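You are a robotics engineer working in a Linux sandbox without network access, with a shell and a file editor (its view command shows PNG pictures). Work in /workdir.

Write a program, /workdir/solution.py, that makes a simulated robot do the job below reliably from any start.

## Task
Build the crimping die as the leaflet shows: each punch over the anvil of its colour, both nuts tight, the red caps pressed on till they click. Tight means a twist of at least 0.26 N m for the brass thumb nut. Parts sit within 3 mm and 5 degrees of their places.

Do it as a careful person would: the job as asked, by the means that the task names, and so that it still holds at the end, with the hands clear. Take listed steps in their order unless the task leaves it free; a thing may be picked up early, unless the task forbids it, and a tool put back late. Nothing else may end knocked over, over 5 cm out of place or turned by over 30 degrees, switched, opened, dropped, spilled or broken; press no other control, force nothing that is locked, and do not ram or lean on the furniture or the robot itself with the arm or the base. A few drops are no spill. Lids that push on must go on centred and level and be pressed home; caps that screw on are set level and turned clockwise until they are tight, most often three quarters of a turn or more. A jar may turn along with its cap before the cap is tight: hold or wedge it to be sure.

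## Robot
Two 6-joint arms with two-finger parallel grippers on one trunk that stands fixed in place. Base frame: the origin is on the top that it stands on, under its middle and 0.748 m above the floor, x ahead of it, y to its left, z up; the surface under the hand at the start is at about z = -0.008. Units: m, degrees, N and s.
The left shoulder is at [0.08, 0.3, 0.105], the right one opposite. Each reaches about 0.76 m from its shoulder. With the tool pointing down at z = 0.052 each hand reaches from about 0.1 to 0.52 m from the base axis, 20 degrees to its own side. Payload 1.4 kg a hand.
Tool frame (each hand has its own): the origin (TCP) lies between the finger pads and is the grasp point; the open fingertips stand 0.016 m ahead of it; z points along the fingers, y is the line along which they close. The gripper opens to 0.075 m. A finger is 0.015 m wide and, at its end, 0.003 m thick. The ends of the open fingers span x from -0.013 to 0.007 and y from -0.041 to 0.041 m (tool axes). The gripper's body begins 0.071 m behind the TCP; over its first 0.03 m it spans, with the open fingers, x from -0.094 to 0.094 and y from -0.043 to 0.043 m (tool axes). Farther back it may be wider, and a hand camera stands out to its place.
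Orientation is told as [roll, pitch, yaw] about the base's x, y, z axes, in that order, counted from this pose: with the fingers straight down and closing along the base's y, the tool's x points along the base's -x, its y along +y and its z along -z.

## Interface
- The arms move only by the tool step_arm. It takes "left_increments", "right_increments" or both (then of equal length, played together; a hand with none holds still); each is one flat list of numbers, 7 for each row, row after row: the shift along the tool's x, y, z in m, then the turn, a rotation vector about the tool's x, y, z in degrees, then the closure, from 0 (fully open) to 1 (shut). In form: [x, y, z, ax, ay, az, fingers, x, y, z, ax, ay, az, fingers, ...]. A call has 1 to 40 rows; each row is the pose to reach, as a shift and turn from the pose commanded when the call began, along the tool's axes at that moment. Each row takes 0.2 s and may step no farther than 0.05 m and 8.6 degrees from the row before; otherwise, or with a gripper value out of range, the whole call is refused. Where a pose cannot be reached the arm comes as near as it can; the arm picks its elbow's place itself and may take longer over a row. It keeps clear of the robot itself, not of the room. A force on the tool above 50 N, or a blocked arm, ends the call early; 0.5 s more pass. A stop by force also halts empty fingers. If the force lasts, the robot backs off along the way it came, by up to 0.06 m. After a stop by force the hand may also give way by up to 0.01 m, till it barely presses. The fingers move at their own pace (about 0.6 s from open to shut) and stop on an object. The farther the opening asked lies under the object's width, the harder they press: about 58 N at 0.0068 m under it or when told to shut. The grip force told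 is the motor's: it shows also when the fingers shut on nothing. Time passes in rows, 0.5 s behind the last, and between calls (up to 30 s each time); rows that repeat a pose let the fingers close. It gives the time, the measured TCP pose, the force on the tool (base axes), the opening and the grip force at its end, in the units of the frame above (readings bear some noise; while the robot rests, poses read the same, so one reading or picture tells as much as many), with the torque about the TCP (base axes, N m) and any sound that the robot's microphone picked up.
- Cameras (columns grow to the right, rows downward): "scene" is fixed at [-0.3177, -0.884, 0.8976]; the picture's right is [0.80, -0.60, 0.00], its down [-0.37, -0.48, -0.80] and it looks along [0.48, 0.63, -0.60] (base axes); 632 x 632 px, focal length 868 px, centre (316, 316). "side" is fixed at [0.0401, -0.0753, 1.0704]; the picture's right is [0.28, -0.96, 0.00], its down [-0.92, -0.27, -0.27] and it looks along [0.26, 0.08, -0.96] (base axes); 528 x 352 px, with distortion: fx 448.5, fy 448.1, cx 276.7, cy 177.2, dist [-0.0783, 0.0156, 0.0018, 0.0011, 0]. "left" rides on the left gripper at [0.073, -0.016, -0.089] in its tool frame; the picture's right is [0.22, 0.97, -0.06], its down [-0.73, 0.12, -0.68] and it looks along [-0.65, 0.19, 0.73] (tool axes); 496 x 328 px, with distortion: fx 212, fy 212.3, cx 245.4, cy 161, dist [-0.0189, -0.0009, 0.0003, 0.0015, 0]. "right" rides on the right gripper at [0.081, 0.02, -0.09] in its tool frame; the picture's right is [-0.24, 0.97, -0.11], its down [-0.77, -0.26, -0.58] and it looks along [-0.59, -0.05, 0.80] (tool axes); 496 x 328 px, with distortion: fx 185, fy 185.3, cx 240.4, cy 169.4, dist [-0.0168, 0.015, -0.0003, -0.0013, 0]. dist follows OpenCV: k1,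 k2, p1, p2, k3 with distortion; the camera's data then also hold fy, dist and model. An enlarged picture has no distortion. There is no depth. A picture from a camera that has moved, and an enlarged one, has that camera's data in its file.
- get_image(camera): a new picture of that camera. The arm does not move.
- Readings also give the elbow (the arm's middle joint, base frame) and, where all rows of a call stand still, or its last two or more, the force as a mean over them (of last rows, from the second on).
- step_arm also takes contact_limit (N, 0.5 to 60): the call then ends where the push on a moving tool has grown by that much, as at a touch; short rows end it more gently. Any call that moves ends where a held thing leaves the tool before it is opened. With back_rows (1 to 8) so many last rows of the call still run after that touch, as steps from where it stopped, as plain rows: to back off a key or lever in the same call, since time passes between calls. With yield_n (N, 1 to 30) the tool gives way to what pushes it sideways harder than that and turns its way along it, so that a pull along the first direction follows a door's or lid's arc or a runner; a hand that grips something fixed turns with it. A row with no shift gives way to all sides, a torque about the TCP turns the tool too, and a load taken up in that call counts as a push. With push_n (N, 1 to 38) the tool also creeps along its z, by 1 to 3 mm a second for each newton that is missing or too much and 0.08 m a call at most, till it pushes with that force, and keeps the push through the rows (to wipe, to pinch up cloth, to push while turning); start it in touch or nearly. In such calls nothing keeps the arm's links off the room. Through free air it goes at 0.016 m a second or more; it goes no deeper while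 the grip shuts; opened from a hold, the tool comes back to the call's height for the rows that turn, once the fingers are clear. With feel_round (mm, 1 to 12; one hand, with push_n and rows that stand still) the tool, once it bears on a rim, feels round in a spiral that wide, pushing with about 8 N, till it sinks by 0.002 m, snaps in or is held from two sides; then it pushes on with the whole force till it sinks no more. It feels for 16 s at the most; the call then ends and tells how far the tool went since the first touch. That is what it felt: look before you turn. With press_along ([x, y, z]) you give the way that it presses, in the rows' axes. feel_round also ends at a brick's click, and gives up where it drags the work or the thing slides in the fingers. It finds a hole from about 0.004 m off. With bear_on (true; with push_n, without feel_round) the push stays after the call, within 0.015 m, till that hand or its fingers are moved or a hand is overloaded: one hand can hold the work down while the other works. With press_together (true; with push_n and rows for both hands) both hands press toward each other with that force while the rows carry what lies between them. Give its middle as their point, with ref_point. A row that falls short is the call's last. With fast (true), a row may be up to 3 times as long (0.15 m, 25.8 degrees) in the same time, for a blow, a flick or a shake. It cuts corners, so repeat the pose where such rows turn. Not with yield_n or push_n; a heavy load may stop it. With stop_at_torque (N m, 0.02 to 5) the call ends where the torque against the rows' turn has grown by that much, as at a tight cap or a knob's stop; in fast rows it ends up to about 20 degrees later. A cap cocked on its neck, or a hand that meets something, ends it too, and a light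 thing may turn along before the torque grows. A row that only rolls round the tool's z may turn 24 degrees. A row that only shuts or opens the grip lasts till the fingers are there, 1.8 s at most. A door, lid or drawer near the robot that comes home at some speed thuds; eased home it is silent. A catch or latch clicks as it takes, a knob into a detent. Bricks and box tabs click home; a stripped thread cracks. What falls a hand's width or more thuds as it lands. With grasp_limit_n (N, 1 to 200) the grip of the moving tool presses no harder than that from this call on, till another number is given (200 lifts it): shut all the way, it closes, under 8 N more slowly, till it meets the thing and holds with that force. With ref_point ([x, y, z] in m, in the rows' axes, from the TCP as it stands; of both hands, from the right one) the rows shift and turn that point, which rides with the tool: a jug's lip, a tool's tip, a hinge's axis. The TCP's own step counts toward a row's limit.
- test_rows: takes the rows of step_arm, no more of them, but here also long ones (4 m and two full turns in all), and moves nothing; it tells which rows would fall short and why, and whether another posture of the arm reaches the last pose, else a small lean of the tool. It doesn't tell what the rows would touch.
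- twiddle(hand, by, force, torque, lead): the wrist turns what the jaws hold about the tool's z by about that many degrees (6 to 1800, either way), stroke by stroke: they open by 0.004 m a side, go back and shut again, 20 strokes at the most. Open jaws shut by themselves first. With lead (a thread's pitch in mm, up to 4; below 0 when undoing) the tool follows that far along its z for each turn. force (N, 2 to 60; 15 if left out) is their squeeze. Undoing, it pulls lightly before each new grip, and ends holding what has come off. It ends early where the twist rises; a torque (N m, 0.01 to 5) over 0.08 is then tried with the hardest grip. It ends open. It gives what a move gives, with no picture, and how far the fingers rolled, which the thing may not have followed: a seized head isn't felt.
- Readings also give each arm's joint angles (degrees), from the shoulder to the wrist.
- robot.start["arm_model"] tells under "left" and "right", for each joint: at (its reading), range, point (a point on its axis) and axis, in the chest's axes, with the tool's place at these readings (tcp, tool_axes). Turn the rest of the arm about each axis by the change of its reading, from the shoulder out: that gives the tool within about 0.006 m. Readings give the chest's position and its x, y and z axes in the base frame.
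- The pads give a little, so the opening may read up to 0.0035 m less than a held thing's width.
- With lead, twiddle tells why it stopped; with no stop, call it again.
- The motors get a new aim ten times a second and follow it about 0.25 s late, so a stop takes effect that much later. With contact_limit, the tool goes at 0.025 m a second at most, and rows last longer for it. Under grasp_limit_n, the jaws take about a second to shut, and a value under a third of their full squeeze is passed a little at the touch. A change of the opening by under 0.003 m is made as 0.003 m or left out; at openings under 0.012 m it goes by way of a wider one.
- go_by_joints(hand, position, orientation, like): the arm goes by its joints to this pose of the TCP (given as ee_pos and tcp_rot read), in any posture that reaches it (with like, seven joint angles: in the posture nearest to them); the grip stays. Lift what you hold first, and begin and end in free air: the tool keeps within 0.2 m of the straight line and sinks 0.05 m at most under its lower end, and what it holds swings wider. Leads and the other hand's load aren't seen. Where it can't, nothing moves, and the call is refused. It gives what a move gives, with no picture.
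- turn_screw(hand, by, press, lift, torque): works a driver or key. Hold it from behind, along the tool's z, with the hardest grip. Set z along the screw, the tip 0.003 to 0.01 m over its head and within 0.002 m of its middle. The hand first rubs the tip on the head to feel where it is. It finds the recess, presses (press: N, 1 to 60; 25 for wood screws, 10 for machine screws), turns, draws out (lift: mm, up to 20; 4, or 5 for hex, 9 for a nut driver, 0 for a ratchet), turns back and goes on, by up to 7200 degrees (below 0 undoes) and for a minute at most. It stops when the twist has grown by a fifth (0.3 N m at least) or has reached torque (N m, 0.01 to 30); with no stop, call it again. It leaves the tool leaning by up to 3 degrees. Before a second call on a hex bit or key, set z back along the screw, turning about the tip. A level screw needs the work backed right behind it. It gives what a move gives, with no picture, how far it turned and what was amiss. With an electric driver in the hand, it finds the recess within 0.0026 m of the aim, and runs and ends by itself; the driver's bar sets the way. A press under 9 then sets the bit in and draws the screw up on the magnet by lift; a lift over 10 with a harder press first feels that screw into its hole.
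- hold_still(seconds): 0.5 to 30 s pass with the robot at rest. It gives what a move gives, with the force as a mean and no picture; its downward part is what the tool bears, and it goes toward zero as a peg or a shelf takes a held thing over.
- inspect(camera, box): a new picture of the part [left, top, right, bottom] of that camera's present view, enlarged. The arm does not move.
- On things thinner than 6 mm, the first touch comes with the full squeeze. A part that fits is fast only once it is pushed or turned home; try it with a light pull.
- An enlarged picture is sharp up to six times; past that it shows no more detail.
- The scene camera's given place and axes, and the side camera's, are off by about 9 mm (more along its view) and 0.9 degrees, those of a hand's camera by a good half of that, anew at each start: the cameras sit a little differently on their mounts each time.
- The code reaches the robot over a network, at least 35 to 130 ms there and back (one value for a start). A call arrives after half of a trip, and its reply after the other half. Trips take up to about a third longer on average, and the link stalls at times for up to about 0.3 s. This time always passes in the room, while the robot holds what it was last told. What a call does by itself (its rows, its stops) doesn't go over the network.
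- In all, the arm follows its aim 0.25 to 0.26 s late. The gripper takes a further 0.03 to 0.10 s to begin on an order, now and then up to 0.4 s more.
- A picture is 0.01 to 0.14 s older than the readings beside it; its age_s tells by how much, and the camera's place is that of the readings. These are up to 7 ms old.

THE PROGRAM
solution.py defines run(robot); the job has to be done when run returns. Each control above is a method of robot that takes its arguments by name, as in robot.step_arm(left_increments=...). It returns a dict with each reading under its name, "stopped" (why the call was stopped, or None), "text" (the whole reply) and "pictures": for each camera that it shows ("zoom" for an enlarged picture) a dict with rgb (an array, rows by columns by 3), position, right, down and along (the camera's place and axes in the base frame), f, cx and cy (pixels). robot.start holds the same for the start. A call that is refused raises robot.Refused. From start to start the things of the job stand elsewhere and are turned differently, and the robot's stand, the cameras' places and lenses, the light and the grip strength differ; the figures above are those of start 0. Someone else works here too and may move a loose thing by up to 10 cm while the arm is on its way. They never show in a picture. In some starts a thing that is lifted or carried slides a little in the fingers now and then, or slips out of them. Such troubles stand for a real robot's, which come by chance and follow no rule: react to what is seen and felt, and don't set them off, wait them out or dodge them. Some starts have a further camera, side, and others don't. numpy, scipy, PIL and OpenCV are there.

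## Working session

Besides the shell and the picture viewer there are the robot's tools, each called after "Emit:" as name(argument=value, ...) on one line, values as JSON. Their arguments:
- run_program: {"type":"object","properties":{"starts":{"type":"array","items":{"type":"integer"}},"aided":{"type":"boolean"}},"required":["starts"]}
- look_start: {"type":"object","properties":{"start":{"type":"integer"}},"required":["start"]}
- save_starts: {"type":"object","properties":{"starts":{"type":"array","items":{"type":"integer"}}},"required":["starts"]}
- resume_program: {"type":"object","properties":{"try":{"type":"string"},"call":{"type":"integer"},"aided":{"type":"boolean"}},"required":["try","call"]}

Start 0 reads:
time_s: 0.0
left_ee_pos: [0.3956, 0.2961, 0.1116]
left_tcp_rot: [-0.4, 1.7, -0.2]
left_ft_force: [0.4, 0.1, 0.3]
left_ft_torque: [-0.01, -0.03, 0.02]
left_width: 0.0749
left_finger_force: 0.0
left_joint angles: [0.4, 25.8, 0.0, 76.3, 79.7, 89.6, 0.2]
left_elbow: [0.1949, 0.299, 0.343]
right_ee_pos: [0.3979, -0.2967, 0.1184]
right_tcp_rot: [0.2, 1.7, 0.1]
right_ft_force: [1.3, 0.2, -0.4]
right_ft_torque: [-0.03, 0.01, 0.0]
right_width: 0.0749
right_finger_force: 0.1
right_joint angles: [0.4, 26.4, 0.0, 73.7, 81.6, 89.8, 0.4]
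right_elbow: [0.1979, -0.2992, 0.3409]
chest position: [0.0, -0.0001, 0.1051]
chest axes: [[1.0, 0.0, 0.0], [0.0, 1.0, 0.0], [0.0, 0.0, 1.0]]
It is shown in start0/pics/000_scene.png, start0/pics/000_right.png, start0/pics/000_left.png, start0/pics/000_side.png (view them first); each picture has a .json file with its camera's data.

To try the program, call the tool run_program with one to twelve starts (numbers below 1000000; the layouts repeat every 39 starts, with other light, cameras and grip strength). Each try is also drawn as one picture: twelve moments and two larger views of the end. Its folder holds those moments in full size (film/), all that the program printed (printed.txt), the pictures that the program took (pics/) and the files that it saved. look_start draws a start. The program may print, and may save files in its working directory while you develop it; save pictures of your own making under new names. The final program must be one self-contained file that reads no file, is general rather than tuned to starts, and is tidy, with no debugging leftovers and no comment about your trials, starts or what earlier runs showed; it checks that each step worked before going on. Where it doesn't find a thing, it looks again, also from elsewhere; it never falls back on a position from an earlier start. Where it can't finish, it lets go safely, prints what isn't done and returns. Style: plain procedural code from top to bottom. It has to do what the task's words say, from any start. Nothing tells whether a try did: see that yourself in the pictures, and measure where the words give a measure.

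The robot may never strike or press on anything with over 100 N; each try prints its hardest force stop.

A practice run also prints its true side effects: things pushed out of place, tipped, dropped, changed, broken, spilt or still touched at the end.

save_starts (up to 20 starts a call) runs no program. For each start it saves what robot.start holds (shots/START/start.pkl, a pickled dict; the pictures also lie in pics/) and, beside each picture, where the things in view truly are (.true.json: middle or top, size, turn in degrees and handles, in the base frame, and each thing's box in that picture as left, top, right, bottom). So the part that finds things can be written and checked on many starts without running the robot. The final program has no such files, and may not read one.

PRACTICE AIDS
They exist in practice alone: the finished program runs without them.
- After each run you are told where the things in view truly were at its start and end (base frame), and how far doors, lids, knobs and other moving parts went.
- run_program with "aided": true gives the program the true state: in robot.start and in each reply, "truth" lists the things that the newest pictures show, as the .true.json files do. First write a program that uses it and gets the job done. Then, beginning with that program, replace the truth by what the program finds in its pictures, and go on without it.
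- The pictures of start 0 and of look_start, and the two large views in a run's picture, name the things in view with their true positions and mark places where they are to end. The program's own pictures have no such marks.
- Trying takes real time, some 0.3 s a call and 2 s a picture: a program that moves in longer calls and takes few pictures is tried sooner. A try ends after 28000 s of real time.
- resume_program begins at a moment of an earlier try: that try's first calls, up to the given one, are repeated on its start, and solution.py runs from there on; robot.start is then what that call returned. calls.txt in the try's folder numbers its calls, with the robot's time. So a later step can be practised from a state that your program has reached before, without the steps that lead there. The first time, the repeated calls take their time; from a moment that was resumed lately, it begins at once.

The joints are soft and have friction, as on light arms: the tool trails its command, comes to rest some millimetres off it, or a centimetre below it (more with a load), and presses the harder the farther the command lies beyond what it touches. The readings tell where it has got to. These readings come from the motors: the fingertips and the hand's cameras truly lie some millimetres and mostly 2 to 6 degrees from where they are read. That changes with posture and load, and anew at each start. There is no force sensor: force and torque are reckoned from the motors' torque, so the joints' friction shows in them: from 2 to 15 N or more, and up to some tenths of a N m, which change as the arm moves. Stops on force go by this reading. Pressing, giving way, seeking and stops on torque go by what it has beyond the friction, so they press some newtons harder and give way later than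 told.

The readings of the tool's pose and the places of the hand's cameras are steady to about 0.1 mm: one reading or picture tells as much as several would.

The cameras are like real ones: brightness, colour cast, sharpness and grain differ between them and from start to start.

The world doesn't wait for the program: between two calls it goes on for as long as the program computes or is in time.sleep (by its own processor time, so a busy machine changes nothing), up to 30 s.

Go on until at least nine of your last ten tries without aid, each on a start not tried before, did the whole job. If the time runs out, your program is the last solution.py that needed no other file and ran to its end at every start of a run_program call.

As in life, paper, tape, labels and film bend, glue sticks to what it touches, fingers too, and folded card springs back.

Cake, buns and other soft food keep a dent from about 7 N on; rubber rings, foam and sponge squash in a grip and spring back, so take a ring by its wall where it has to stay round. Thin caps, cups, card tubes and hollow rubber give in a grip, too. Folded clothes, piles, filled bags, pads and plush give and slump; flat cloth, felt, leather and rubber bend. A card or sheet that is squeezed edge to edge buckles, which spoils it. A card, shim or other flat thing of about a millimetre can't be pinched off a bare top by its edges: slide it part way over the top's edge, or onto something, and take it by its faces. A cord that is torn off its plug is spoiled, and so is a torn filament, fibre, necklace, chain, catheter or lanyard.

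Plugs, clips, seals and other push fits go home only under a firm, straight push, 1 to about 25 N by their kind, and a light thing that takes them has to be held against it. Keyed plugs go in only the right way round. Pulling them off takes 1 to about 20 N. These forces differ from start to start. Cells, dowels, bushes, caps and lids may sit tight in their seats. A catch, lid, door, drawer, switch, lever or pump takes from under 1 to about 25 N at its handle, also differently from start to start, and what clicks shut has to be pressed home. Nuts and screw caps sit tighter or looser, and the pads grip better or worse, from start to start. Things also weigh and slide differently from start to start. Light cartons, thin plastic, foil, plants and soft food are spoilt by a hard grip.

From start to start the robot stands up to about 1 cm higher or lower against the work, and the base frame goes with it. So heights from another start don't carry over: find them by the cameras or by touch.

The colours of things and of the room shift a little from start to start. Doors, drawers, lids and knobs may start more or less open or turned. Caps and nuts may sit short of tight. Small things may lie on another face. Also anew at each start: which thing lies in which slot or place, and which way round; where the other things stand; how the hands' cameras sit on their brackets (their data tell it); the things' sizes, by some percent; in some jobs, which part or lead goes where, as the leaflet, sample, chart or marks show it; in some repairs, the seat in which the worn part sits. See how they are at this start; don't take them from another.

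```bash
cd /workdir; ls -laR . | head -50; for f in start0/pics/*.json; do echo $f; cat $f; echo; done; nproc; free -g; python3 -V
```

```text
.:
total 16
drwxr-xr-x  4 agent agent 4096 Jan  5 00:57 .
drwxr-xr-x 22 root  root  4096 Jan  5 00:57 ..
drwxr-xr-x  2 agent agent 4096 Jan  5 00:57 pics
drwxr-xr-x  3 agent agent 4096 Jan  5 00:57 start0

./pics:
total 8
drwxr-xr-x 2 agent agent 4096 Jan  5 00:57 .
drwxr-xr-x 4 agent agent 4096 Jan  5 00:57 ..

./start0:
total 12
drwxr-xr-x 3 agent agent 4096 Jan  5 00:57 .
drwxr-xr-x 4 agent agent 4096 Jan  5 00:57 ..
drwxr-xr-x 2 agent agent 4096 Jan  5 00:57 pics

./start0/pics:
total 1224
drwxr-xr-x 2 agent agent   4096 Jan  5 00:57 .
drwxr-xr-x 3 agent agent   4096 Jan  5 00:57 ..
-rw-r--r-- 1 agent agent    275 Jan  1  1970 000_left.json
-rw-r--r-- 1 agent agent 221635 Jan  1  1970 000_left.png
-rw-r--r-- 1 agent agent    279 Jan  1  1970 000_right.json
-rw-r--r-- 1 agent agent 190116 Jan  1  1970 000_right.png
-rw-r--r-- 1 agent agent    199 Jan  1  1970 000_scene.json
-rw-r--r-- 1 agent agent 533874 Jan  1  1970 000_scene.png
-rw-r--r-- 1 agent agent    275 Jan  1  1970 000_side.json
-rw-r--r-- 1 agent agent 273313 Jan  1  1970 000_side.png
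start0/pics/000_left.json
{"position": [0.3248, 0.2806, 0.2025], "right": [-0.2141, 0.9749, 0.061], "down": [0.7466, 0.123, 0.6537], "along": [0.6299, 0.1855, -0.7542], "f": 212.0, "cx": 245.4, "cy": 161.0, "fy": 212.3, "dist": [-0.0189, -0.0009, 0.0003, 0.0015, 0], "model": "radial", "age_s": 0.043}
start0/pics/000_right.json
{"position": [0.3201, -0.2765, 0.2107], "right": [0.2384, 0.9651, 0.1079], "down": [0.7886, -0.2573, 0.5585], "along": [0.5668, -0.0481, -0.8225], "f": 185.0, "cx": 240.4, "cy": 169.4, "fy": 185.3, "dist": [-0.0168, 0.015, -0.0003, -0.0013, 0], "model": "radial", "age_s": 0.044}
start0/pics/000_scene.json
{"position": [-0.3177, -0.884, 0.8976], "right": [0.7973, -0.6036, 0.0], "down": [-0.3651, -0.4823, -0.7963], "along": [0.4807, 0.6349, -0.6049], "f": 868.2, "cx": 316.0, "cy": 316.0, "age_s": 0.102}
start0/pics/000_side.json
{"position": [0.0401, -0.0753, 1.0704], "right": [0.285, -0.9585, 0.0], "down": [-0.9222, -0.2742, -0.2728], "along": [0.2615, 0.0777, -0.9621], "f": 448.5, "cx": 276.7, "cy": 177.2, "fy": 448.1, "dist": [-0.0783, 0.0156, 0.0018, 0.0011, 0], "model": "radial", "age_s": 0.11}
2
               total        used        free      shared  buff/cache   available
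Mem:               3           0           3           0           0           3
Swap:              0           0           0
Python 3.13.15
```

View /workdir/start0/pics/000_scene.png

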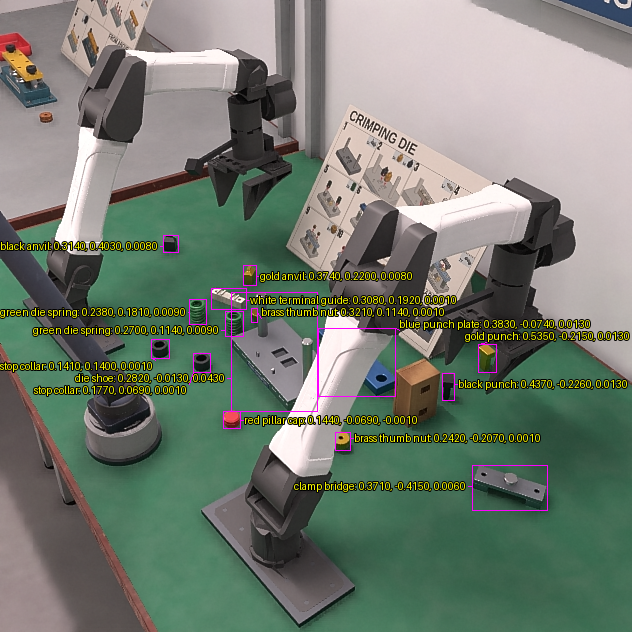

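View /workdir/start0/pics/000_right.png

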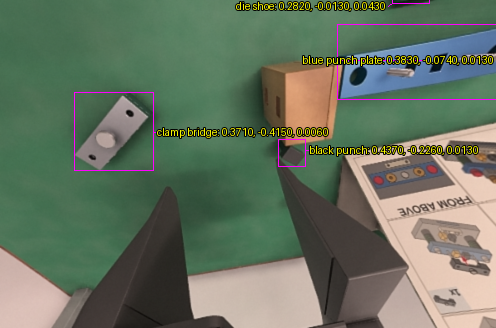

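View /workdir/start0/pics/000_left.png

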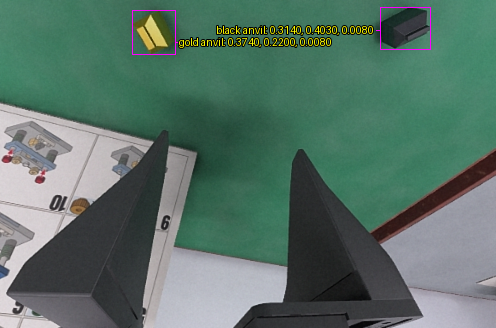

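View /workdir/start0/pics/000_side.png

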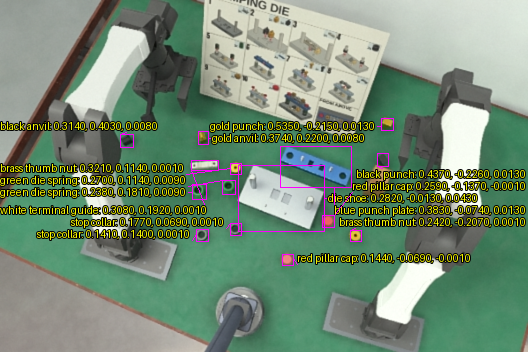

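Emit:
save_starts(starts=[0,1,2,3,4,5,6,7,8,9,10,11])

```text
shots/0: start.pkl, pics/000_scene.true.json, pics/000_right.true.json, pics/000_left.true.json, pics/000_side.true.json
shots/1: start.pkl, pics/000_scene.true.json, pics/000_right.true.json, pics/000_left.true.json, pics/000_side.true.json
shots/2: start.pkl, pics/000_scene.true.json, pics/000_right.true.json, pics/000_left.true.json, pics/000_side.true.json
shots/3: start.pkl, pics/000_scene.true.json, pics/000_right.true.json, pics/000_left.true.json, pics/000_side.true.json
shots/4: start.pkl, pics/000_scene.true.json, pics/000_right.true.json, pics/000_left.true.json, pics/000_side.true.json
shots/5: start.pkl, pics/000_scene.true.json, pics/000_right.true.json, pics/000_left.true.json, pics/000_side.true.json
shots/6: start.pkl, pics/000_scene.true.json, pics/000_right.true.json, pics/000_left.true.json, pics/000_side.true.json
shots/7: start.pkl, pics/000_scene.true.json, pics/000_right.true.json, pics/000_left.true.json, pics/000_side.true.json
shots/8: start.pkl, pics/000_scene.true.json, pics/000_right.true.json, pics/000_left.true.json, pics/000_side.true.json
shots/9: start.pkl, pics/000_scene.true.json, pics/000_right.true.json, pics/000_left.true.json, pics/000_side.true.json
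shots/10: start.pkl, pics/000_scene.true.json, pics/000_right.true.json, pics/000_left.true.json, pics/000_side.true.json
shots/11: start.pkl, pics/000_scene.true.json, pics/000_right.true.json, pics/000_left.true.json, pics/000_side.true.json
```

```bash
cd /workdir; ls -R shots | head -40; cat shots/0/pics/*scene*.true.json; python3 -c "
import pickle
s=pickle.load(open('shots/0/start.pkl','rb'))
for k,v in s.items():
    if k!='pictures': print(k,v)
print({k:{a:(b if a!='rgb' else b.shape) for a,b in v.items()} for k,v in s['pictures'].items()})
"; pip list 2>/dev/null; which gcc g++ cc
```

```text
shots:
0
1
10
11
2
3
4
5
6
7
8
9

shots/0:
pics
start.pkl

shots/0/pics:
000_left.json
000_left.png
000_left.true.json
000_right.json
000_right.png
000_right.true.json
000_scene.json
000_scene.png
000_scene.true.json
000_side.json
000_side.png
000_side.true.json

shots/1:
pics
start.pkl

shots/1/pics:
000_left.json
000_left.png
000_left.true.json
{"time_s": 0.0, "things": [{"name": "die shoe", "centre": [0.282, -0.013, 0.043], "size": [0.184, 0.098, 0.102], "yaw": -95.0, "tilt": 0, "foot_top_z": [-0.008, 0.094], "box": [231, 292, 317, 411]}, {"name": "black anvil", "centre": [0.314, 0.403, 0.008], "size": [0.016, 0.023, 0.033], "yaw": -134.0, "tilt": 0, "foot_top_z": [-0.008, 0.025], "box": [163, 235, 178, 252]}, {"name": "black punch", "centre": [0.437, -0.226, 0.013], "size": [0.016, 0.023, 0.042], "yaw": 137.0, "tilt": 0, "foot_top_z": [-0.008, 0.034], "box": [442, 373, 454, 400]}, {"name": "gold anvil", "centre": [0.374, 0.22, 0.008], "size": [0.016, 0.023, 0.033], "yaw": -53.0, "tilt": 0, "foot_top_z": [-0.008, 0.025], "box": [243, 265, 256, 285]}, {"name": "gold punch", "centre": [0.535, -0.215, 0.013], "size": [0.016, 0.023, 0.042], "yaw": -7.0, "tilt": 0, "foot_top_z":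 [-0.008, 0.034], "box": [478, 344, 496, 372]}, {"name": "white terminal guide", "centre": [0.308, 0.192, 0.001], "size": [0.066, 0.014, 0.018], "yaw": -68.0, "tilt": 0, "foot_top_z": [-0.008, 0.01], "box": [211, 288, 246, 309]}, {"name": "stop collar", "centre": [0.141, 0.14, 0.001], "size": [0.027, 0.027, 0.018], "yaw": 162.0, "tilt": 0, "foot_top_z": [-0.008, 0.01], "box": [151, 339, 169, 358]}, {"name": "green die spring", "centre": [0.238, 0.181, 0.009], "size": [0.028, 0.028, 0.035], "yaw": 164.0, "tilt": 0, "foot_top_z": [-0.008, 0.027], "box": [189, 299, 206, 324]}, {"name": "stop collar", "centre": [0.177, 0.069, 0.001], "size": [0.027, 0.027, 0.018], "yaw": -36.0, "tilt": 0, "foot_top_z": [-0.008, 0.01], "box": [193, 353, 210, 372]}, {"name": "green die spring", "centre": [0.27, 0.114, 0.009], "size": [0.028, 0.028, 0.035], "yaw": 8.0, "tilt": 0, "foot_top_z": [-0.008, 0.027], "box": [225, 311, 243, 336]}, {"name": "blue punch plate", "centre": [0.383, -0.074, 0.013], "size": [0.172, 0.041, 0.043], "yaw": 84.0, "tilt": 0, "foot_top_z": [-0.008, 0.035], "box": [318, 328, 395, 396]}, {"name": "clamp bridge", "centre": [0.371, -0.415, 0.006], "size": [0.094, 0.029, 0.029], "yaw": -62.0, "tilt": 0, "foot_top_z": [-0.008, 0.021], "box": [472, 465, 547, 510]}, {"name": "brass thumb nut", "centre": [0.321, 0.114, 0.001], "size": [0.026, 0.026, 0.018], "yaw": -58.0, "tilt": 0, "foot_top_z": [-0.008, 0.01], "box": [251, 308, 257, 322]}, {"name": "red pillar cap", "centre": [0.144, -0.069, -0.001], "size": [0.025, 0.025, 0.014], "yaw": 71.0, "tilt": 0, "foot_top_z": [-0.008, 0.006], "box": [223, 411, 240, 428]}, {"name": "brass thumb nut", "centre": [0.242, -0.207, 0.001], "size": [0.026, 0.026, 0.018], "yaw": -78.0, "tilt": 0, "foot_top_z": [-0.008, 0.01], "box": [335,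 432, 350, 450]}, {"name": "red pillar cap", "centre": [0.259, -0.137, -0.001], "size": [0.025, 0.025, 0.014], "yaw": 137.0, "tilt": 0, "foot_top_z": [-0.008, 0.006]}]}stopped None
text time_s: 0.0
left_ee_pos: [0.3956, 0.2961, 0.1116]
left_tcp_rot: [-0.4, 1.7, -0.2]
left_ft_force: [0.4, 0.1, 0.3]
left_ft_torque: [-0.01, -0.03, 0.02]
left_width: 0.0749
left_finger_force: 0.0
left_joint angles: [0.4, 25.8, 0.0, 76.3, 79.7, 89.6, 0.2]
left_elbow: [0.1949, 0.299, 0.343]
right_ee_pos: [0.3979, -0.2967, 0.1184]
right_tcp_rot: [0.2, 1.7, 0.1]
right_ft_force: [1.3, 0.2, -0.4]
right_ft_torque: [-0.03, 0.01, 0.0]
right_width: 0.0749
right_finger_force: 0.1
right_joint angles: [0.4, 26.4, 0.0, 73.7, 81.6, 89.8, 0.4]
right_elbow: [0.1979, -0.2992, 0.3409]
chest position: [0.0, -0.0001, 0.1051]
chest axes: [[1.0, 0.0, 0.0], [0.0, 1.0, 0.0], [0.0, 0.0, 1.0]]
time_s 0.0
left_ee_pos [0.3956, 0.2961, 0.1116]
left_tcp_rot [-0.4, 1.7, -0.2]
left_ft_force [0.4, 0.1, 0.3]
left_ft_torque [-0.01, -0.03, 0.02]
left_width 0.0749
left_finger_force 0.0
left_joint angles [0.4, 25.8, 0.0, 76.3, 79.7, 89.6, 0.2]
left_elbow [0.1949, 0.299, 0.343]
right_ee_pos [0.3979, -0.2967, 0.1184]
right_tcp_rot [0.2, 1.7, 0.1]
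right_ft_force [1.3, 0.2, -0.4]
right_ft_torque [-0.03, 0.01, 0.0]
right_width 0.0749
right_finger_force 0.1
right_joint angles [0.4, 26.4, 0.0, 73.7, 81.6, 89.8, 0.4]
right_elbow [0.1979, -0.2992, 0.3409]
chest position [0.0, -0.0001, 0.1051]
chest axes [[1.0, 0.0, 0.0], [0.0, 1.0, 0.0], [0.0, 0.0, 1.0]]
arm_model {'left': {'at': [0.43, 25.76, 0.01, 76.28, 79.67, 89.57, 0.23], 'range': [[-148.0, 173.0], [-88.0, 118.0], [0.0, 0.0], [2.0, 175.0], [-88.0, 88.0], [2.0, 178.0], [-118.0, 118.0]], 'point': [[0.06, 0.3, -0.0409], [0.08, 0.2998, 0.0], [0.08, 0.2998, 0.0], [0.1947, 0.299, 0.2378], [0.4469, 0.2971, 0.2454], [0.4841, 0.2968, 0.1702], [0.4436, 0.2969, 0.1361]], 'axis': [[0.0, 0.0, -1.0], [0.0075, 1.0, 0.0], [0.0, 0.0, 0.0], [0.0075, 1.0, 0.0], [0.0075, 1.0, 0.0], [0.9995, -0.0075, -0.0298], [0.0299, 0.0072, 0.9995]], 'slides': [False, False, False, False, False, False, False], 'tcp': [0.3957, 0.2961, 0.0065], 'tool_axes': [[-0.9996, 0.0035, 0.0299], [0.0032, 1.0, -0.0073], [-0.0299, -0.0072, -0.9995]]}, 'right': {'at': [0.44, 26.44, 0.0, 73.73, 81.57, 89.8, 0.37], 'range': [[-148.0, 173.0], [-88.0, 118.0], [0.0, 0.0], [2.0, 175.0], [-88.0, 88.0], [2.0, 178.0], [-118.0, 118.0]], 'point': [[0.06, -0.3, -0.0409], [0.08, -0.2998, 0.0], [0.08, -0.2998, 0.0], [0.1975, -0.2989, 0.2364], [0.4493, -0.297, 0.2522], [0.4865, -0.2968, 0.1771], [0.446, -0.2969, 0.143]], 'axis': [[0.0, 0.0, 1.0], [-0.0076, 1.0, 0.0], [0.0, 0.0, 0.0], [-0.0076, 1.0, 0.0], [-0.0076, 1.0, 0.0], [-0.9995, -0.0076, 0.0304], [-0.0304, 0.0033, -0.9995]], 'slides': [False, False, False, False, False, False, False], 'tcp': [0.398, -0.2966, 0.0134], 'tool_axes': [[-0.9995, -0.0011, 0.0304], [-0.001, 1.0, 0.0034], [-0.0304, 0.0033, -0.9995]]}}
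{'scene': {'position': array([-0.3177, -0.884 ,  0.8976]), 'right': array([ 0.7973, -0.6036,  0.    ]), 'down': array([-0.3651, -0.4823, -0.7963]), 'along': array([ 0.4807,  0.6349, -0.6049]), 'f': 868.2, 'cx': 316.0, 'cy': 316.0, 'age_s': 0.102, 'rgb': (632, 632, 3)}, 'right': {'position': array([ 0.3201, -0.2765,  0.2107]), 'right': array([0.2384, 0.9651, 0.1079]), 'down': array([ 0.7886, -0.2573,  0.5585]), 'along': array([ 0.5668, -0.0481, -0.8225]), 'f': 185.0, 'cx': 240.4, 'cy': 169.4, 'fy': 185.3, 'dist': array([-0.0168,  0.015 , -0.0003, -0.0013,  0.    ]), 'model': 'radial', 'age_s': 0.044, 'rgb': (328, 496, 3)}, 'left': {'position': array([0.3248, 0.2806, 0.2025]), 'right': array([-0.2141,  0.9749,  0.061 ]), 'down': array([0.7466, 0.123 , 0.6537]), 'along': array([ 0.6299,  0.1855, -0.7542]), 'f': 212.0, 'cx': 245.4, 'cy': 161.0, 'fy': 212.3, 'dist': array([-0.0189, -0.0009,  0.0003,  0.0015,  0.    ]), 'model': 'radial', 'age_s': 0.043, 'rgb': (328, 496, 3)}, 'side': {'position': array([ 0.0401, -0.0753,  1.0704]), 'right': array([ 0.285 , -0.9585,  0.    ]), 'down': array([-0.9222, -0.2742, -0.2728]), 'along': array([ 0.2615,  0.0777, -0.9621]), 'f': 448.5, 'cx': 276.7, 'cy': 177.2, 'fy': 448.1, 'dist': array([-0.0783,  0.0156,  0.0018,  0.0011,  0.    ]), 'model': 'radial', 'age_s': 0.11, 'rgb': (352, 528, 3)}}which: no gcc in (/usr/local/sbin:/usr/local/bin:/usr/sbin:/usr/bin:/sbin:/bin)
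which: no g++ in (/usr/local/sbin:/usr/local/bin:/usr/sbin:/usr/bin:/sbin:/bin)
which: no cc in (/usr/local/sbin:/usr/local/bin:/usr/sbin:/usr/bin:/sbin:/bin)
```

```bash
cd /workdir; python3 -c "
import numpy, scipy, cv2, PIL
print(numpy.__version__, scipy.__version__, cv2.__version__, PIL.__version__)
import pkgutil
print([m.name for m in pkgutil.iter_modules() if 'site-packages' in str(m.module_finder)])
"
cat > solution.py <<'E'
import numpy as np, cv2
def run(robot):
    for cam,box in [('side',[195,0,395,130]),('side',[200,0,290,60]),('side',[250,10,340,70]),('side',[300,20,390,80]),('side',[200,45,290,105]),('side',[250,55,340,115]),('side',[300,65,390,125]),('scene',[290,100,440,250]),('scene',[320,120,425,225]),('scene',[220,290,350,420]),('side',[230,140,370,240]),('side',[170,120,260,250]),('scene',[140,230,270,380]),('scene',[360,320,510,430]),('scene',[460,440,560,530])]:
        r=robot.inspect(camera=cam,box=box)
        p=r['pictures']['zoom']
        print({k:(v if k!='rgb' else v.shape) for k,v in p.items()})
    print(r['text'])
E
python3 - <<'E'
import cv2, numpy as np
ims=[cv2.imread(f'/workdir/shots/{i}/pics/000_side.png') for i in range(12)]
print([i.shape for i in ims])
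ims=[cv2.resize(i,(528,352)) for i in ims]
cv2.imwrite('/workdir/pics/m_side.png',np.vstack([np.hstack(ims[i*3:i*3+3]) for i in range(4)]))
ims=[cv2.imread(f'/workdir/shots/{i}/pics/000_scene.png') for i in range(12)]
print([i.shape for i in ims])
ims=[cv2.resize(i,(632,632)) for i in ims]
cv2.imwrite('/workdir/pics/m_scene.png',np.vstack([np.hstack(ims[i*3:i*3+3]) for i in range(2)]))
E
```

```text
2.3.5 1.16.1 4.12.0 12.3.0
['OpenGL', 'PIL', 'absl', 'etils', 'fsspec', 'glfw', 'importlib_resources', 'mujoco', 'numpy', 'scipy', 'typing_extensions', 'zipp']
[(352, 528, 3), (352, 528, 3), (352, 528, 3), (352, 528, 3), (352, 528, 3), (352, 528, 3), (352, 528, 3), (352, 528, 3), (352, 528, 3), (352, 528, 3), (352, 528, 3), (352, 528, 3)]
[(632, 632, 3), (632, 632, 3), (632, 632, 3), (632, 632, 3), (632, 632, 3), (632, 632, 3), (632, 632, 3), (632, 632, 3), (632, 632, 3), (632, 632, 3), (632, 632, 3), (632, 632, 3)]
```

Emit:
run_program(starts=[0], aided=true)

```text
start 0: the program ran to its end; ended at 1 s after 15 calls; force stops 0; side effects: none; picture: runs/002_start0/film.png
truly, at the start (base frame, m): die shoe middle [0.282, -0.013, 0.043], turned -95.0 degrees; black anvil middle [0.314, 0.403, 0.008], turned -134.0 degrees; black punch middle [0.437, -0.226, 0.013], turned 137.0 degrees; gold anvil middle [0.374, 0.22, 0.008], turned -53.0 degrees; gold punch middle [0.535, -0.215, 0.013], turned -7.0 degrees; white terminal guide middle [0.308, 0.192, 0.001], turned -68.0 degrees; stop collar middle [0.141, 0.14, 0.001], turned 162.0 degrees; green die spring middle [0.238, 0.181, 0.009], turned 164.0 degrees; stop collar middle [0.177, 0.069, 0.001], turned -36.0 degrees; green die spring middle [0.27, 0.114, 0.009], turned 8.0 degrees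; blue punch plate middle [0.383, -0.074, 0.013], turned 84.0 degrees; clamp bridge middle [0.371, -0.415, 0.006], turned -62.0 degrees; brass thumb nut middle [0.321, 0.114, 0.001], turned -58.0 degrees; red pillar cap middle [0.144, -0.069, -0.001], turned 71.0 degrees; brass thumb nut middle [0.242, -0.207, 0.001], turned -78.0 degrees; red pillar cap middle [0.259, -0.137, -0.001], turned 137.0 degrees
truly, at the end (base frame, m): die shoe middle [0.282, -0.013, 0.043], turned -95.0 degrees; black anvil middle [0.314, 0.403, 0.008], turned -134.0 degrees; black punch middle [0.437, -0.226, 0.013], turned 137.0 degrees; gold anvil middle [0.374, 0.22, 0.008], turned -53.0 degrees; gold punch middle [0.535, -0.215, 0.013], turned -7.0 degrees; white terminal guide middle [0.308, 0.192, 0.001], turned -68.0 degrees; stop collar middle [0.141, 0.14, 0.001], turned 162.0 degrees; green die spring middle [0.238, 0.181, 0.009], turned 164.0 degrees; stop collar middle [0.177, 0.069, 0.001], turned -36.0 degrees; green die spring middle [0.27, 0.114, 0.009], turned 8.0 degrees; blue punch plate middle [0.383, -0.074, 0.013], turned 84.0 degrees; clamp bridge middle [0.371, -0.415, 0.006], turned -62.0 degrees; brass thumb nut middle [0.321, 0.114, 0.001], turned -58.0 degrees; red pillar cap middle [0.144, -0.069, -0.001], turned 71.0 degrees; brass thumb nut middle [0.242, -0.207, 0.001], turned -78.0 degrees; red pillar cap middle [0.259, -0.137, -0.001], turned 137.0 degrees
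ay([ 0.2615,  0.0777, -0.9621]), 'f': 2604.2, 'cx': 156.9, 'cy': 716.5, 'age_s': 0.111, 'rgb': (354, 528, 3)}
{'position': array([ 0.0401, -0.0753,  1.0704]), 'right': array([ 0.285 , -0.9585,  0.    ]), 'down': array([-0.9222, -0.2742, -0.2728]), 'along': array([ 0.2615,  0.0777, -0.9621]), 'f': 2596.6, 'cx': -134.8, 'cy': 657.2, 'age_s': 0.115, 'rgb': (354, 528, 3)}
{'position': array([-0.3177, -0.884 ,  0.8976]), 'right': array([ 0.7973, -0.6036,  0.    ]), 'down': array([-0.3651, -0.4823, -0.7963]), 'along': array([ 0.4807,  0.6349, -0.6049]), 'f': 3658.0, 'cx': 109.5, 'cy': 910.1, 'age_s': 0.111, 'rgb': (632, 632, 3)}
{'position': array([-0.3177, -0.884 ,  0.8976]), 'right': array([ 0.7973, -0.6036,  0.    ]), 'down': array([-0.3651, -0.4823, -0.7963]), 'along': array([ 0.4807,  0.6349, -0.6049]), 'f': 5225.8, 'cx': -24.1, 'cy': 1179.7, 'age_s': 0.114, 'rgb': (632, 632, 3)}
{'position': array([-0.3177, -0.884 ,  0.8976]), 'right': array([ 0.7973, -0.6036,  0.    ]), 'down': array([-0.3651, -0.4823, -0.7963]), 'along': array([ 0.4807,  0.6349, -0.6049]), 'f': 4220.8, 'cx': 466.7, 'cy': 126.4, 'age_s': 0.118, 'rgb': (632, 632, 3)}
{'position': array([ 0.0401, -0.0753,  1.0704]), 'right': array([ 0.285 , -0.9585,  0.    ]), 'down': array([-0.9222, -0.2742, -0.2728]), 'along': array([ 0.2615,  0.0777, -0.9621]), 'f': 1581.4, 'cx': 181.3, 'cy': 131.7, 'age_s': 0.062, 'rgb': (354, 528, 3)}
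{'position': array([ 0.0401, -0.0753,  1.0704]), 'right': array([ 0.285 , -0.9585,  0.    ]), 'down': array([-0.9222, -0.2742, -0.2728]), 'along': array([ 0.2615,  0.0777, -0.9621]), 'f': 1212.7, 'cx': 431.8, 'cy': 155.9, 'age_s': 0.122, 'rgb': (354, 528, 3)}
{'position': array([-0.3177, -0.884 ,  0.8976]), 'right': array([ 0.7973, -0.6036,  0.    ]), 'down': array([-0.3651, -0.4823, -0.7963]), 'along': array([ 0.4807,  0.6349, -0.6049]), 'f': 3658.0, 'cx': 783.7, 'cy': 362.3, 'age_s': 0.108, 'rgb': (632, 632, 3)}
{'position': array([-0.3177, -0.884 ,  0.8976]), 'right': array([ 0.7973, -0.6036,  0.    ]), 'down': array([-0.3651, -0.4823, -0.7963]), 'along': array([ 0.4807,  0.6349, -0.6049]), 'f': 3658.0, 'cx': -185.4, 'cy': 67.4, 'age_s': 0.122, 'rgb': (632, 632, 3)}
{'position': array([-0.3177, -0.884 ,  0.8976]), 'right': array([ 0.7973, -0.6036,  0.    ]), 'down': array([-0.3651, -0.4823, -0.7963]), 'along': array([ 0.4807,  0.6349, -0.6049]), 'f': 5487.0, 'cx': -910.1, 'cy': -752.1, 'age_s': 0.126, 'rgb': (632, 632, 3)}
6.32 times; it has an f, cx and cy of its own
```

View /workdir/pics/m_side.png

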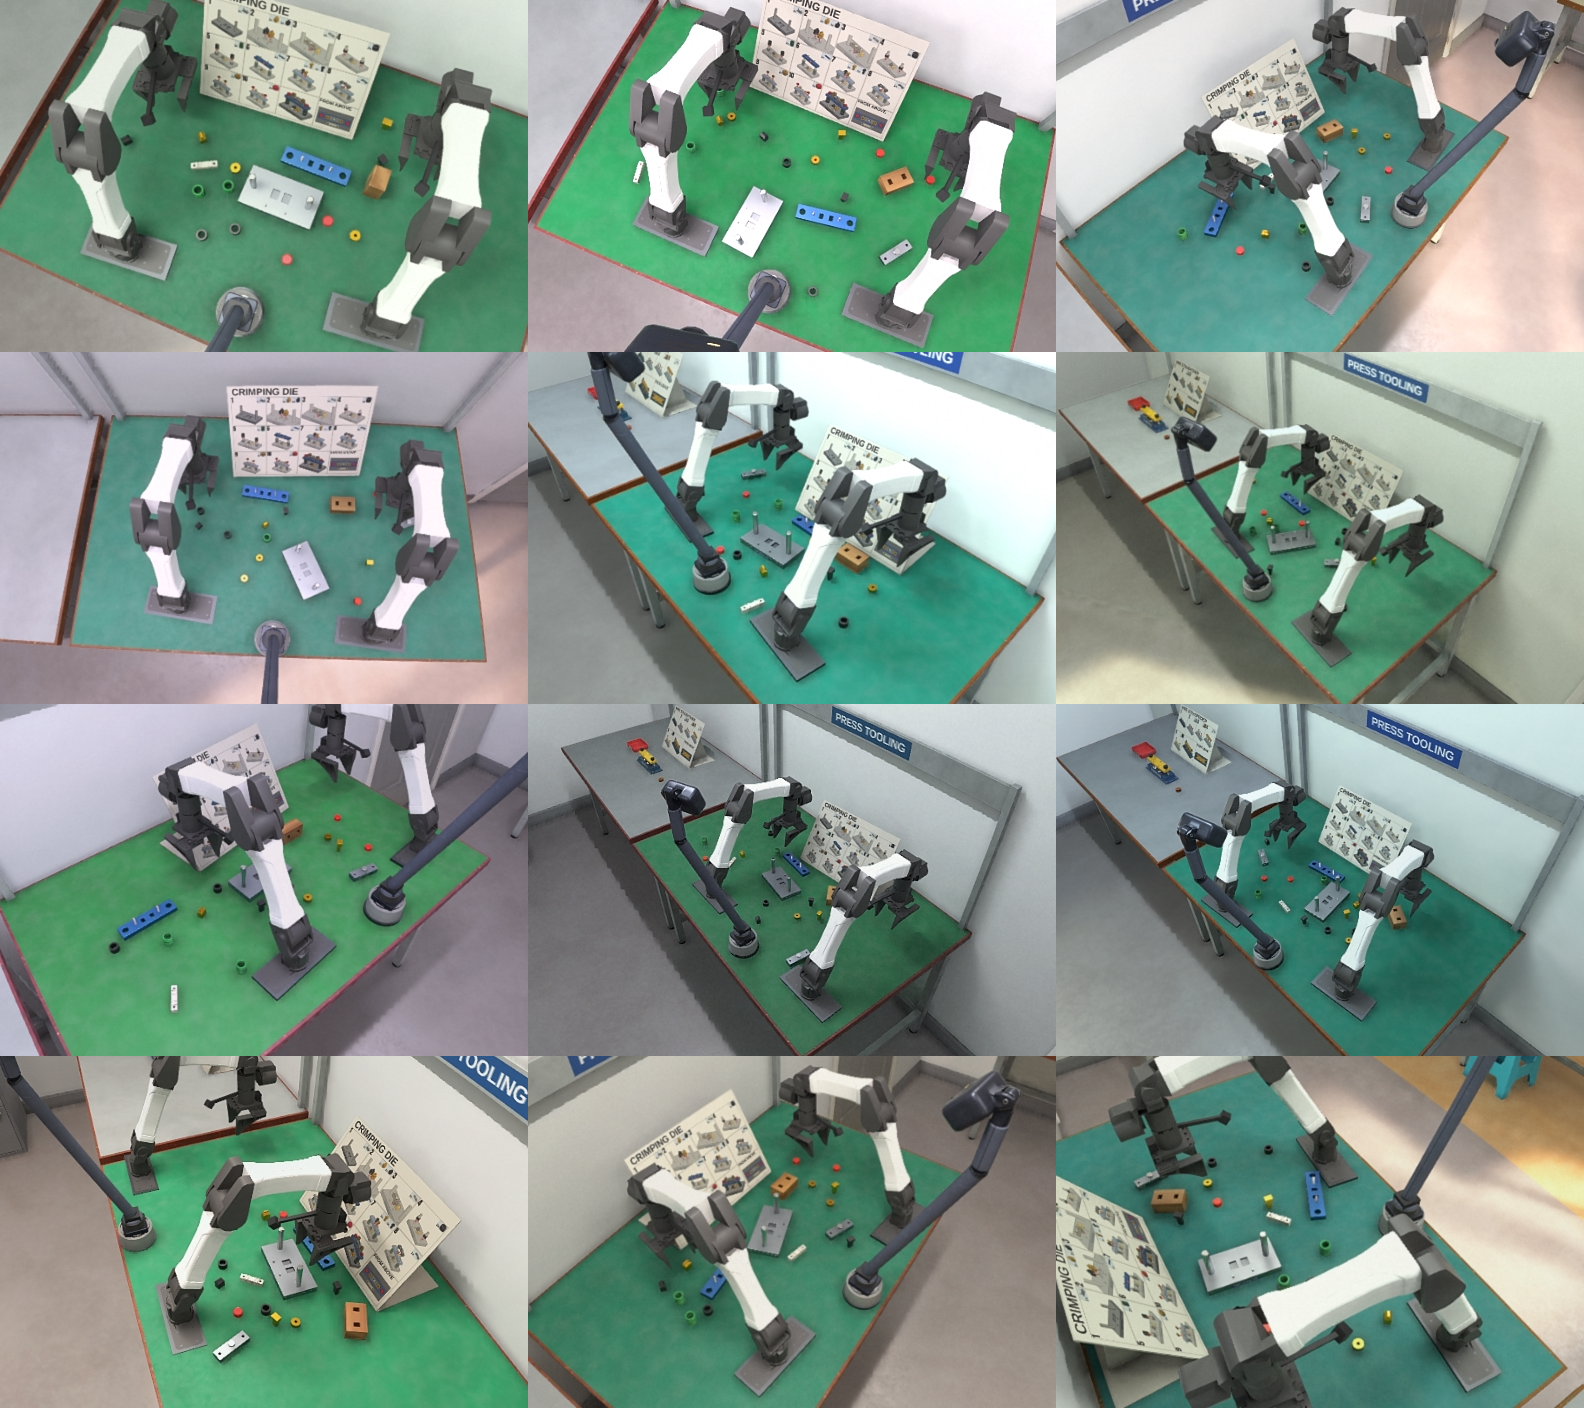

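View /workdir/pics/m_scene.png

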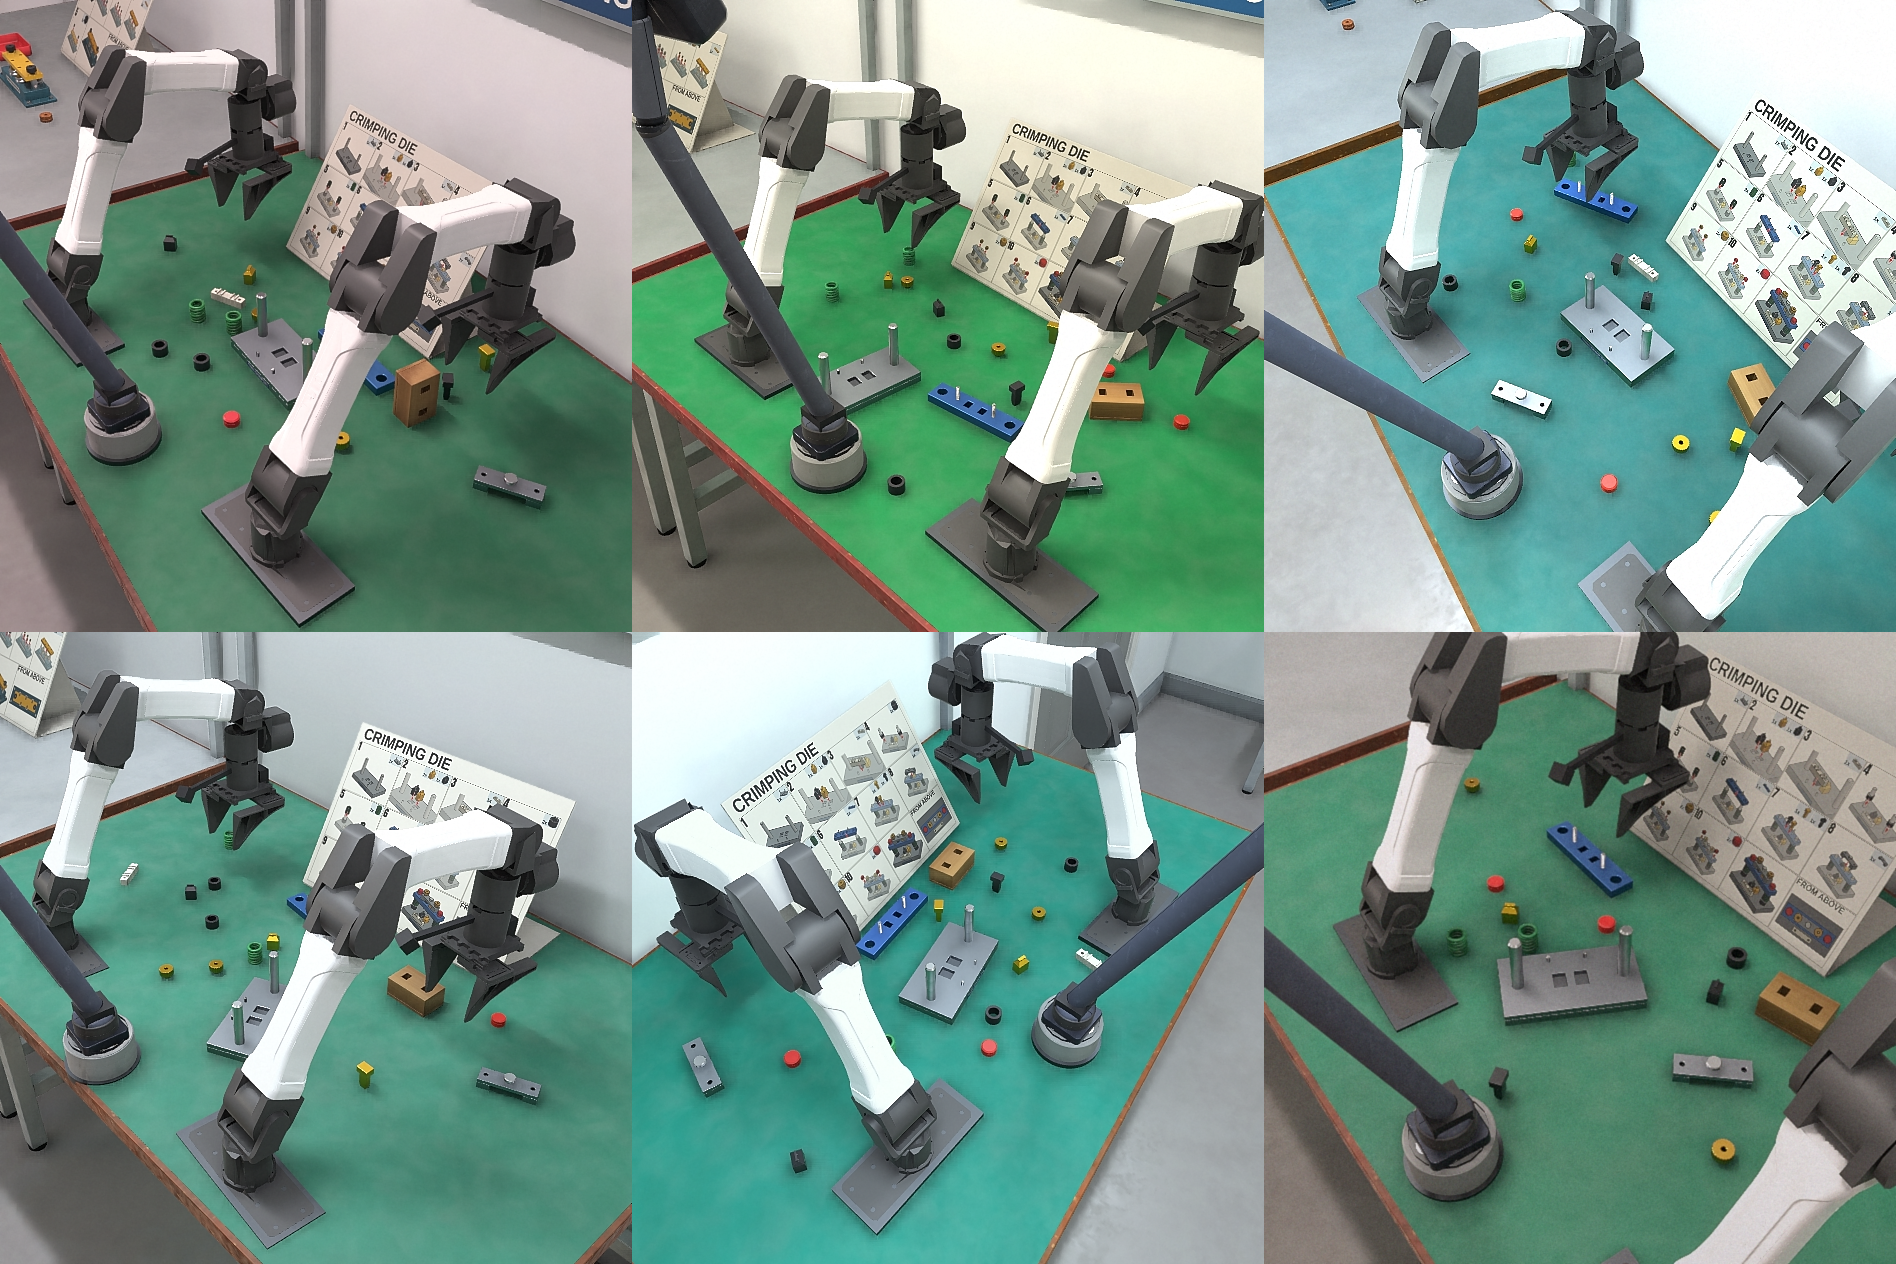

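```bash
cd /workdir; ls runs/002_start0 runs/002_start0/pics | head -60; cat runs/002_start0/calls.txt | head -5; python3 - <<'E'
import cv2, numpy as np,glob
fs=sorted(glob.glob('/workdir/runs/002_start0/pics/*zoom*.png'))
ims=[cv2.imread(f) for f in fs]
print([i.shape for i in ims])
cv2.imwrite('/workdir/pics/a.png',np.vstack([np.hstack(ims[1:4]),np.hstack(ims[4:7])]))
cv2.imwrite('/workdir/pics/b.png',np.vstack([np.hstack([ims[9],ims[12]]),np.hstack(ims[13:15])]))
E
```

```text
runs/002_start0:
calls.txt
film
film.png
pics
printed.txt
solution.py

runs/002_start0/pics:
000_left.json
000_left.png
000_right.json
000_right.png
000_scene.json
000_scene.png
000_side.json
000_side.png
001_zoom.json
001_zoom.png
002_zoom.json
002_zoom.png
003_zoom.json
003_zoom.png
004_zoom.json
004_zoom.png
005_zoom.json
005_zoom.png
006_zoom.json
006_zoom.png
007_zoom.json
007_zoom.png
008_zoom.json
008_zoom.png
009_zoom.json
009_zoom.png
010_zoom.json
010_zoom.png
011_zoom.json
011_zoom.png
012_zoom.json
012_zoom.png
013_zoom.json
013_zoom.png
014_zoom.json
014_zoom.png
015_zoom.json
015_zoom.png
1 0.1 s inspect
2 0.1 s inspect
3 0.2 s inspect
4 0.3 s inspect
5 0.3 s inspect
[(354, 528, 3), (354, 528, 3), (354, 528, 3), (354, 528, 3), (354, 528, 3), (354, 528, 3), (354, 528, 3), (632, 632, 3), (632, 632, 3), (632, 632, 3), (354, 528, 3), (354, 528, 3), (632, 632, 3), (632, 632, 3), (632, 632, 3)]
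```

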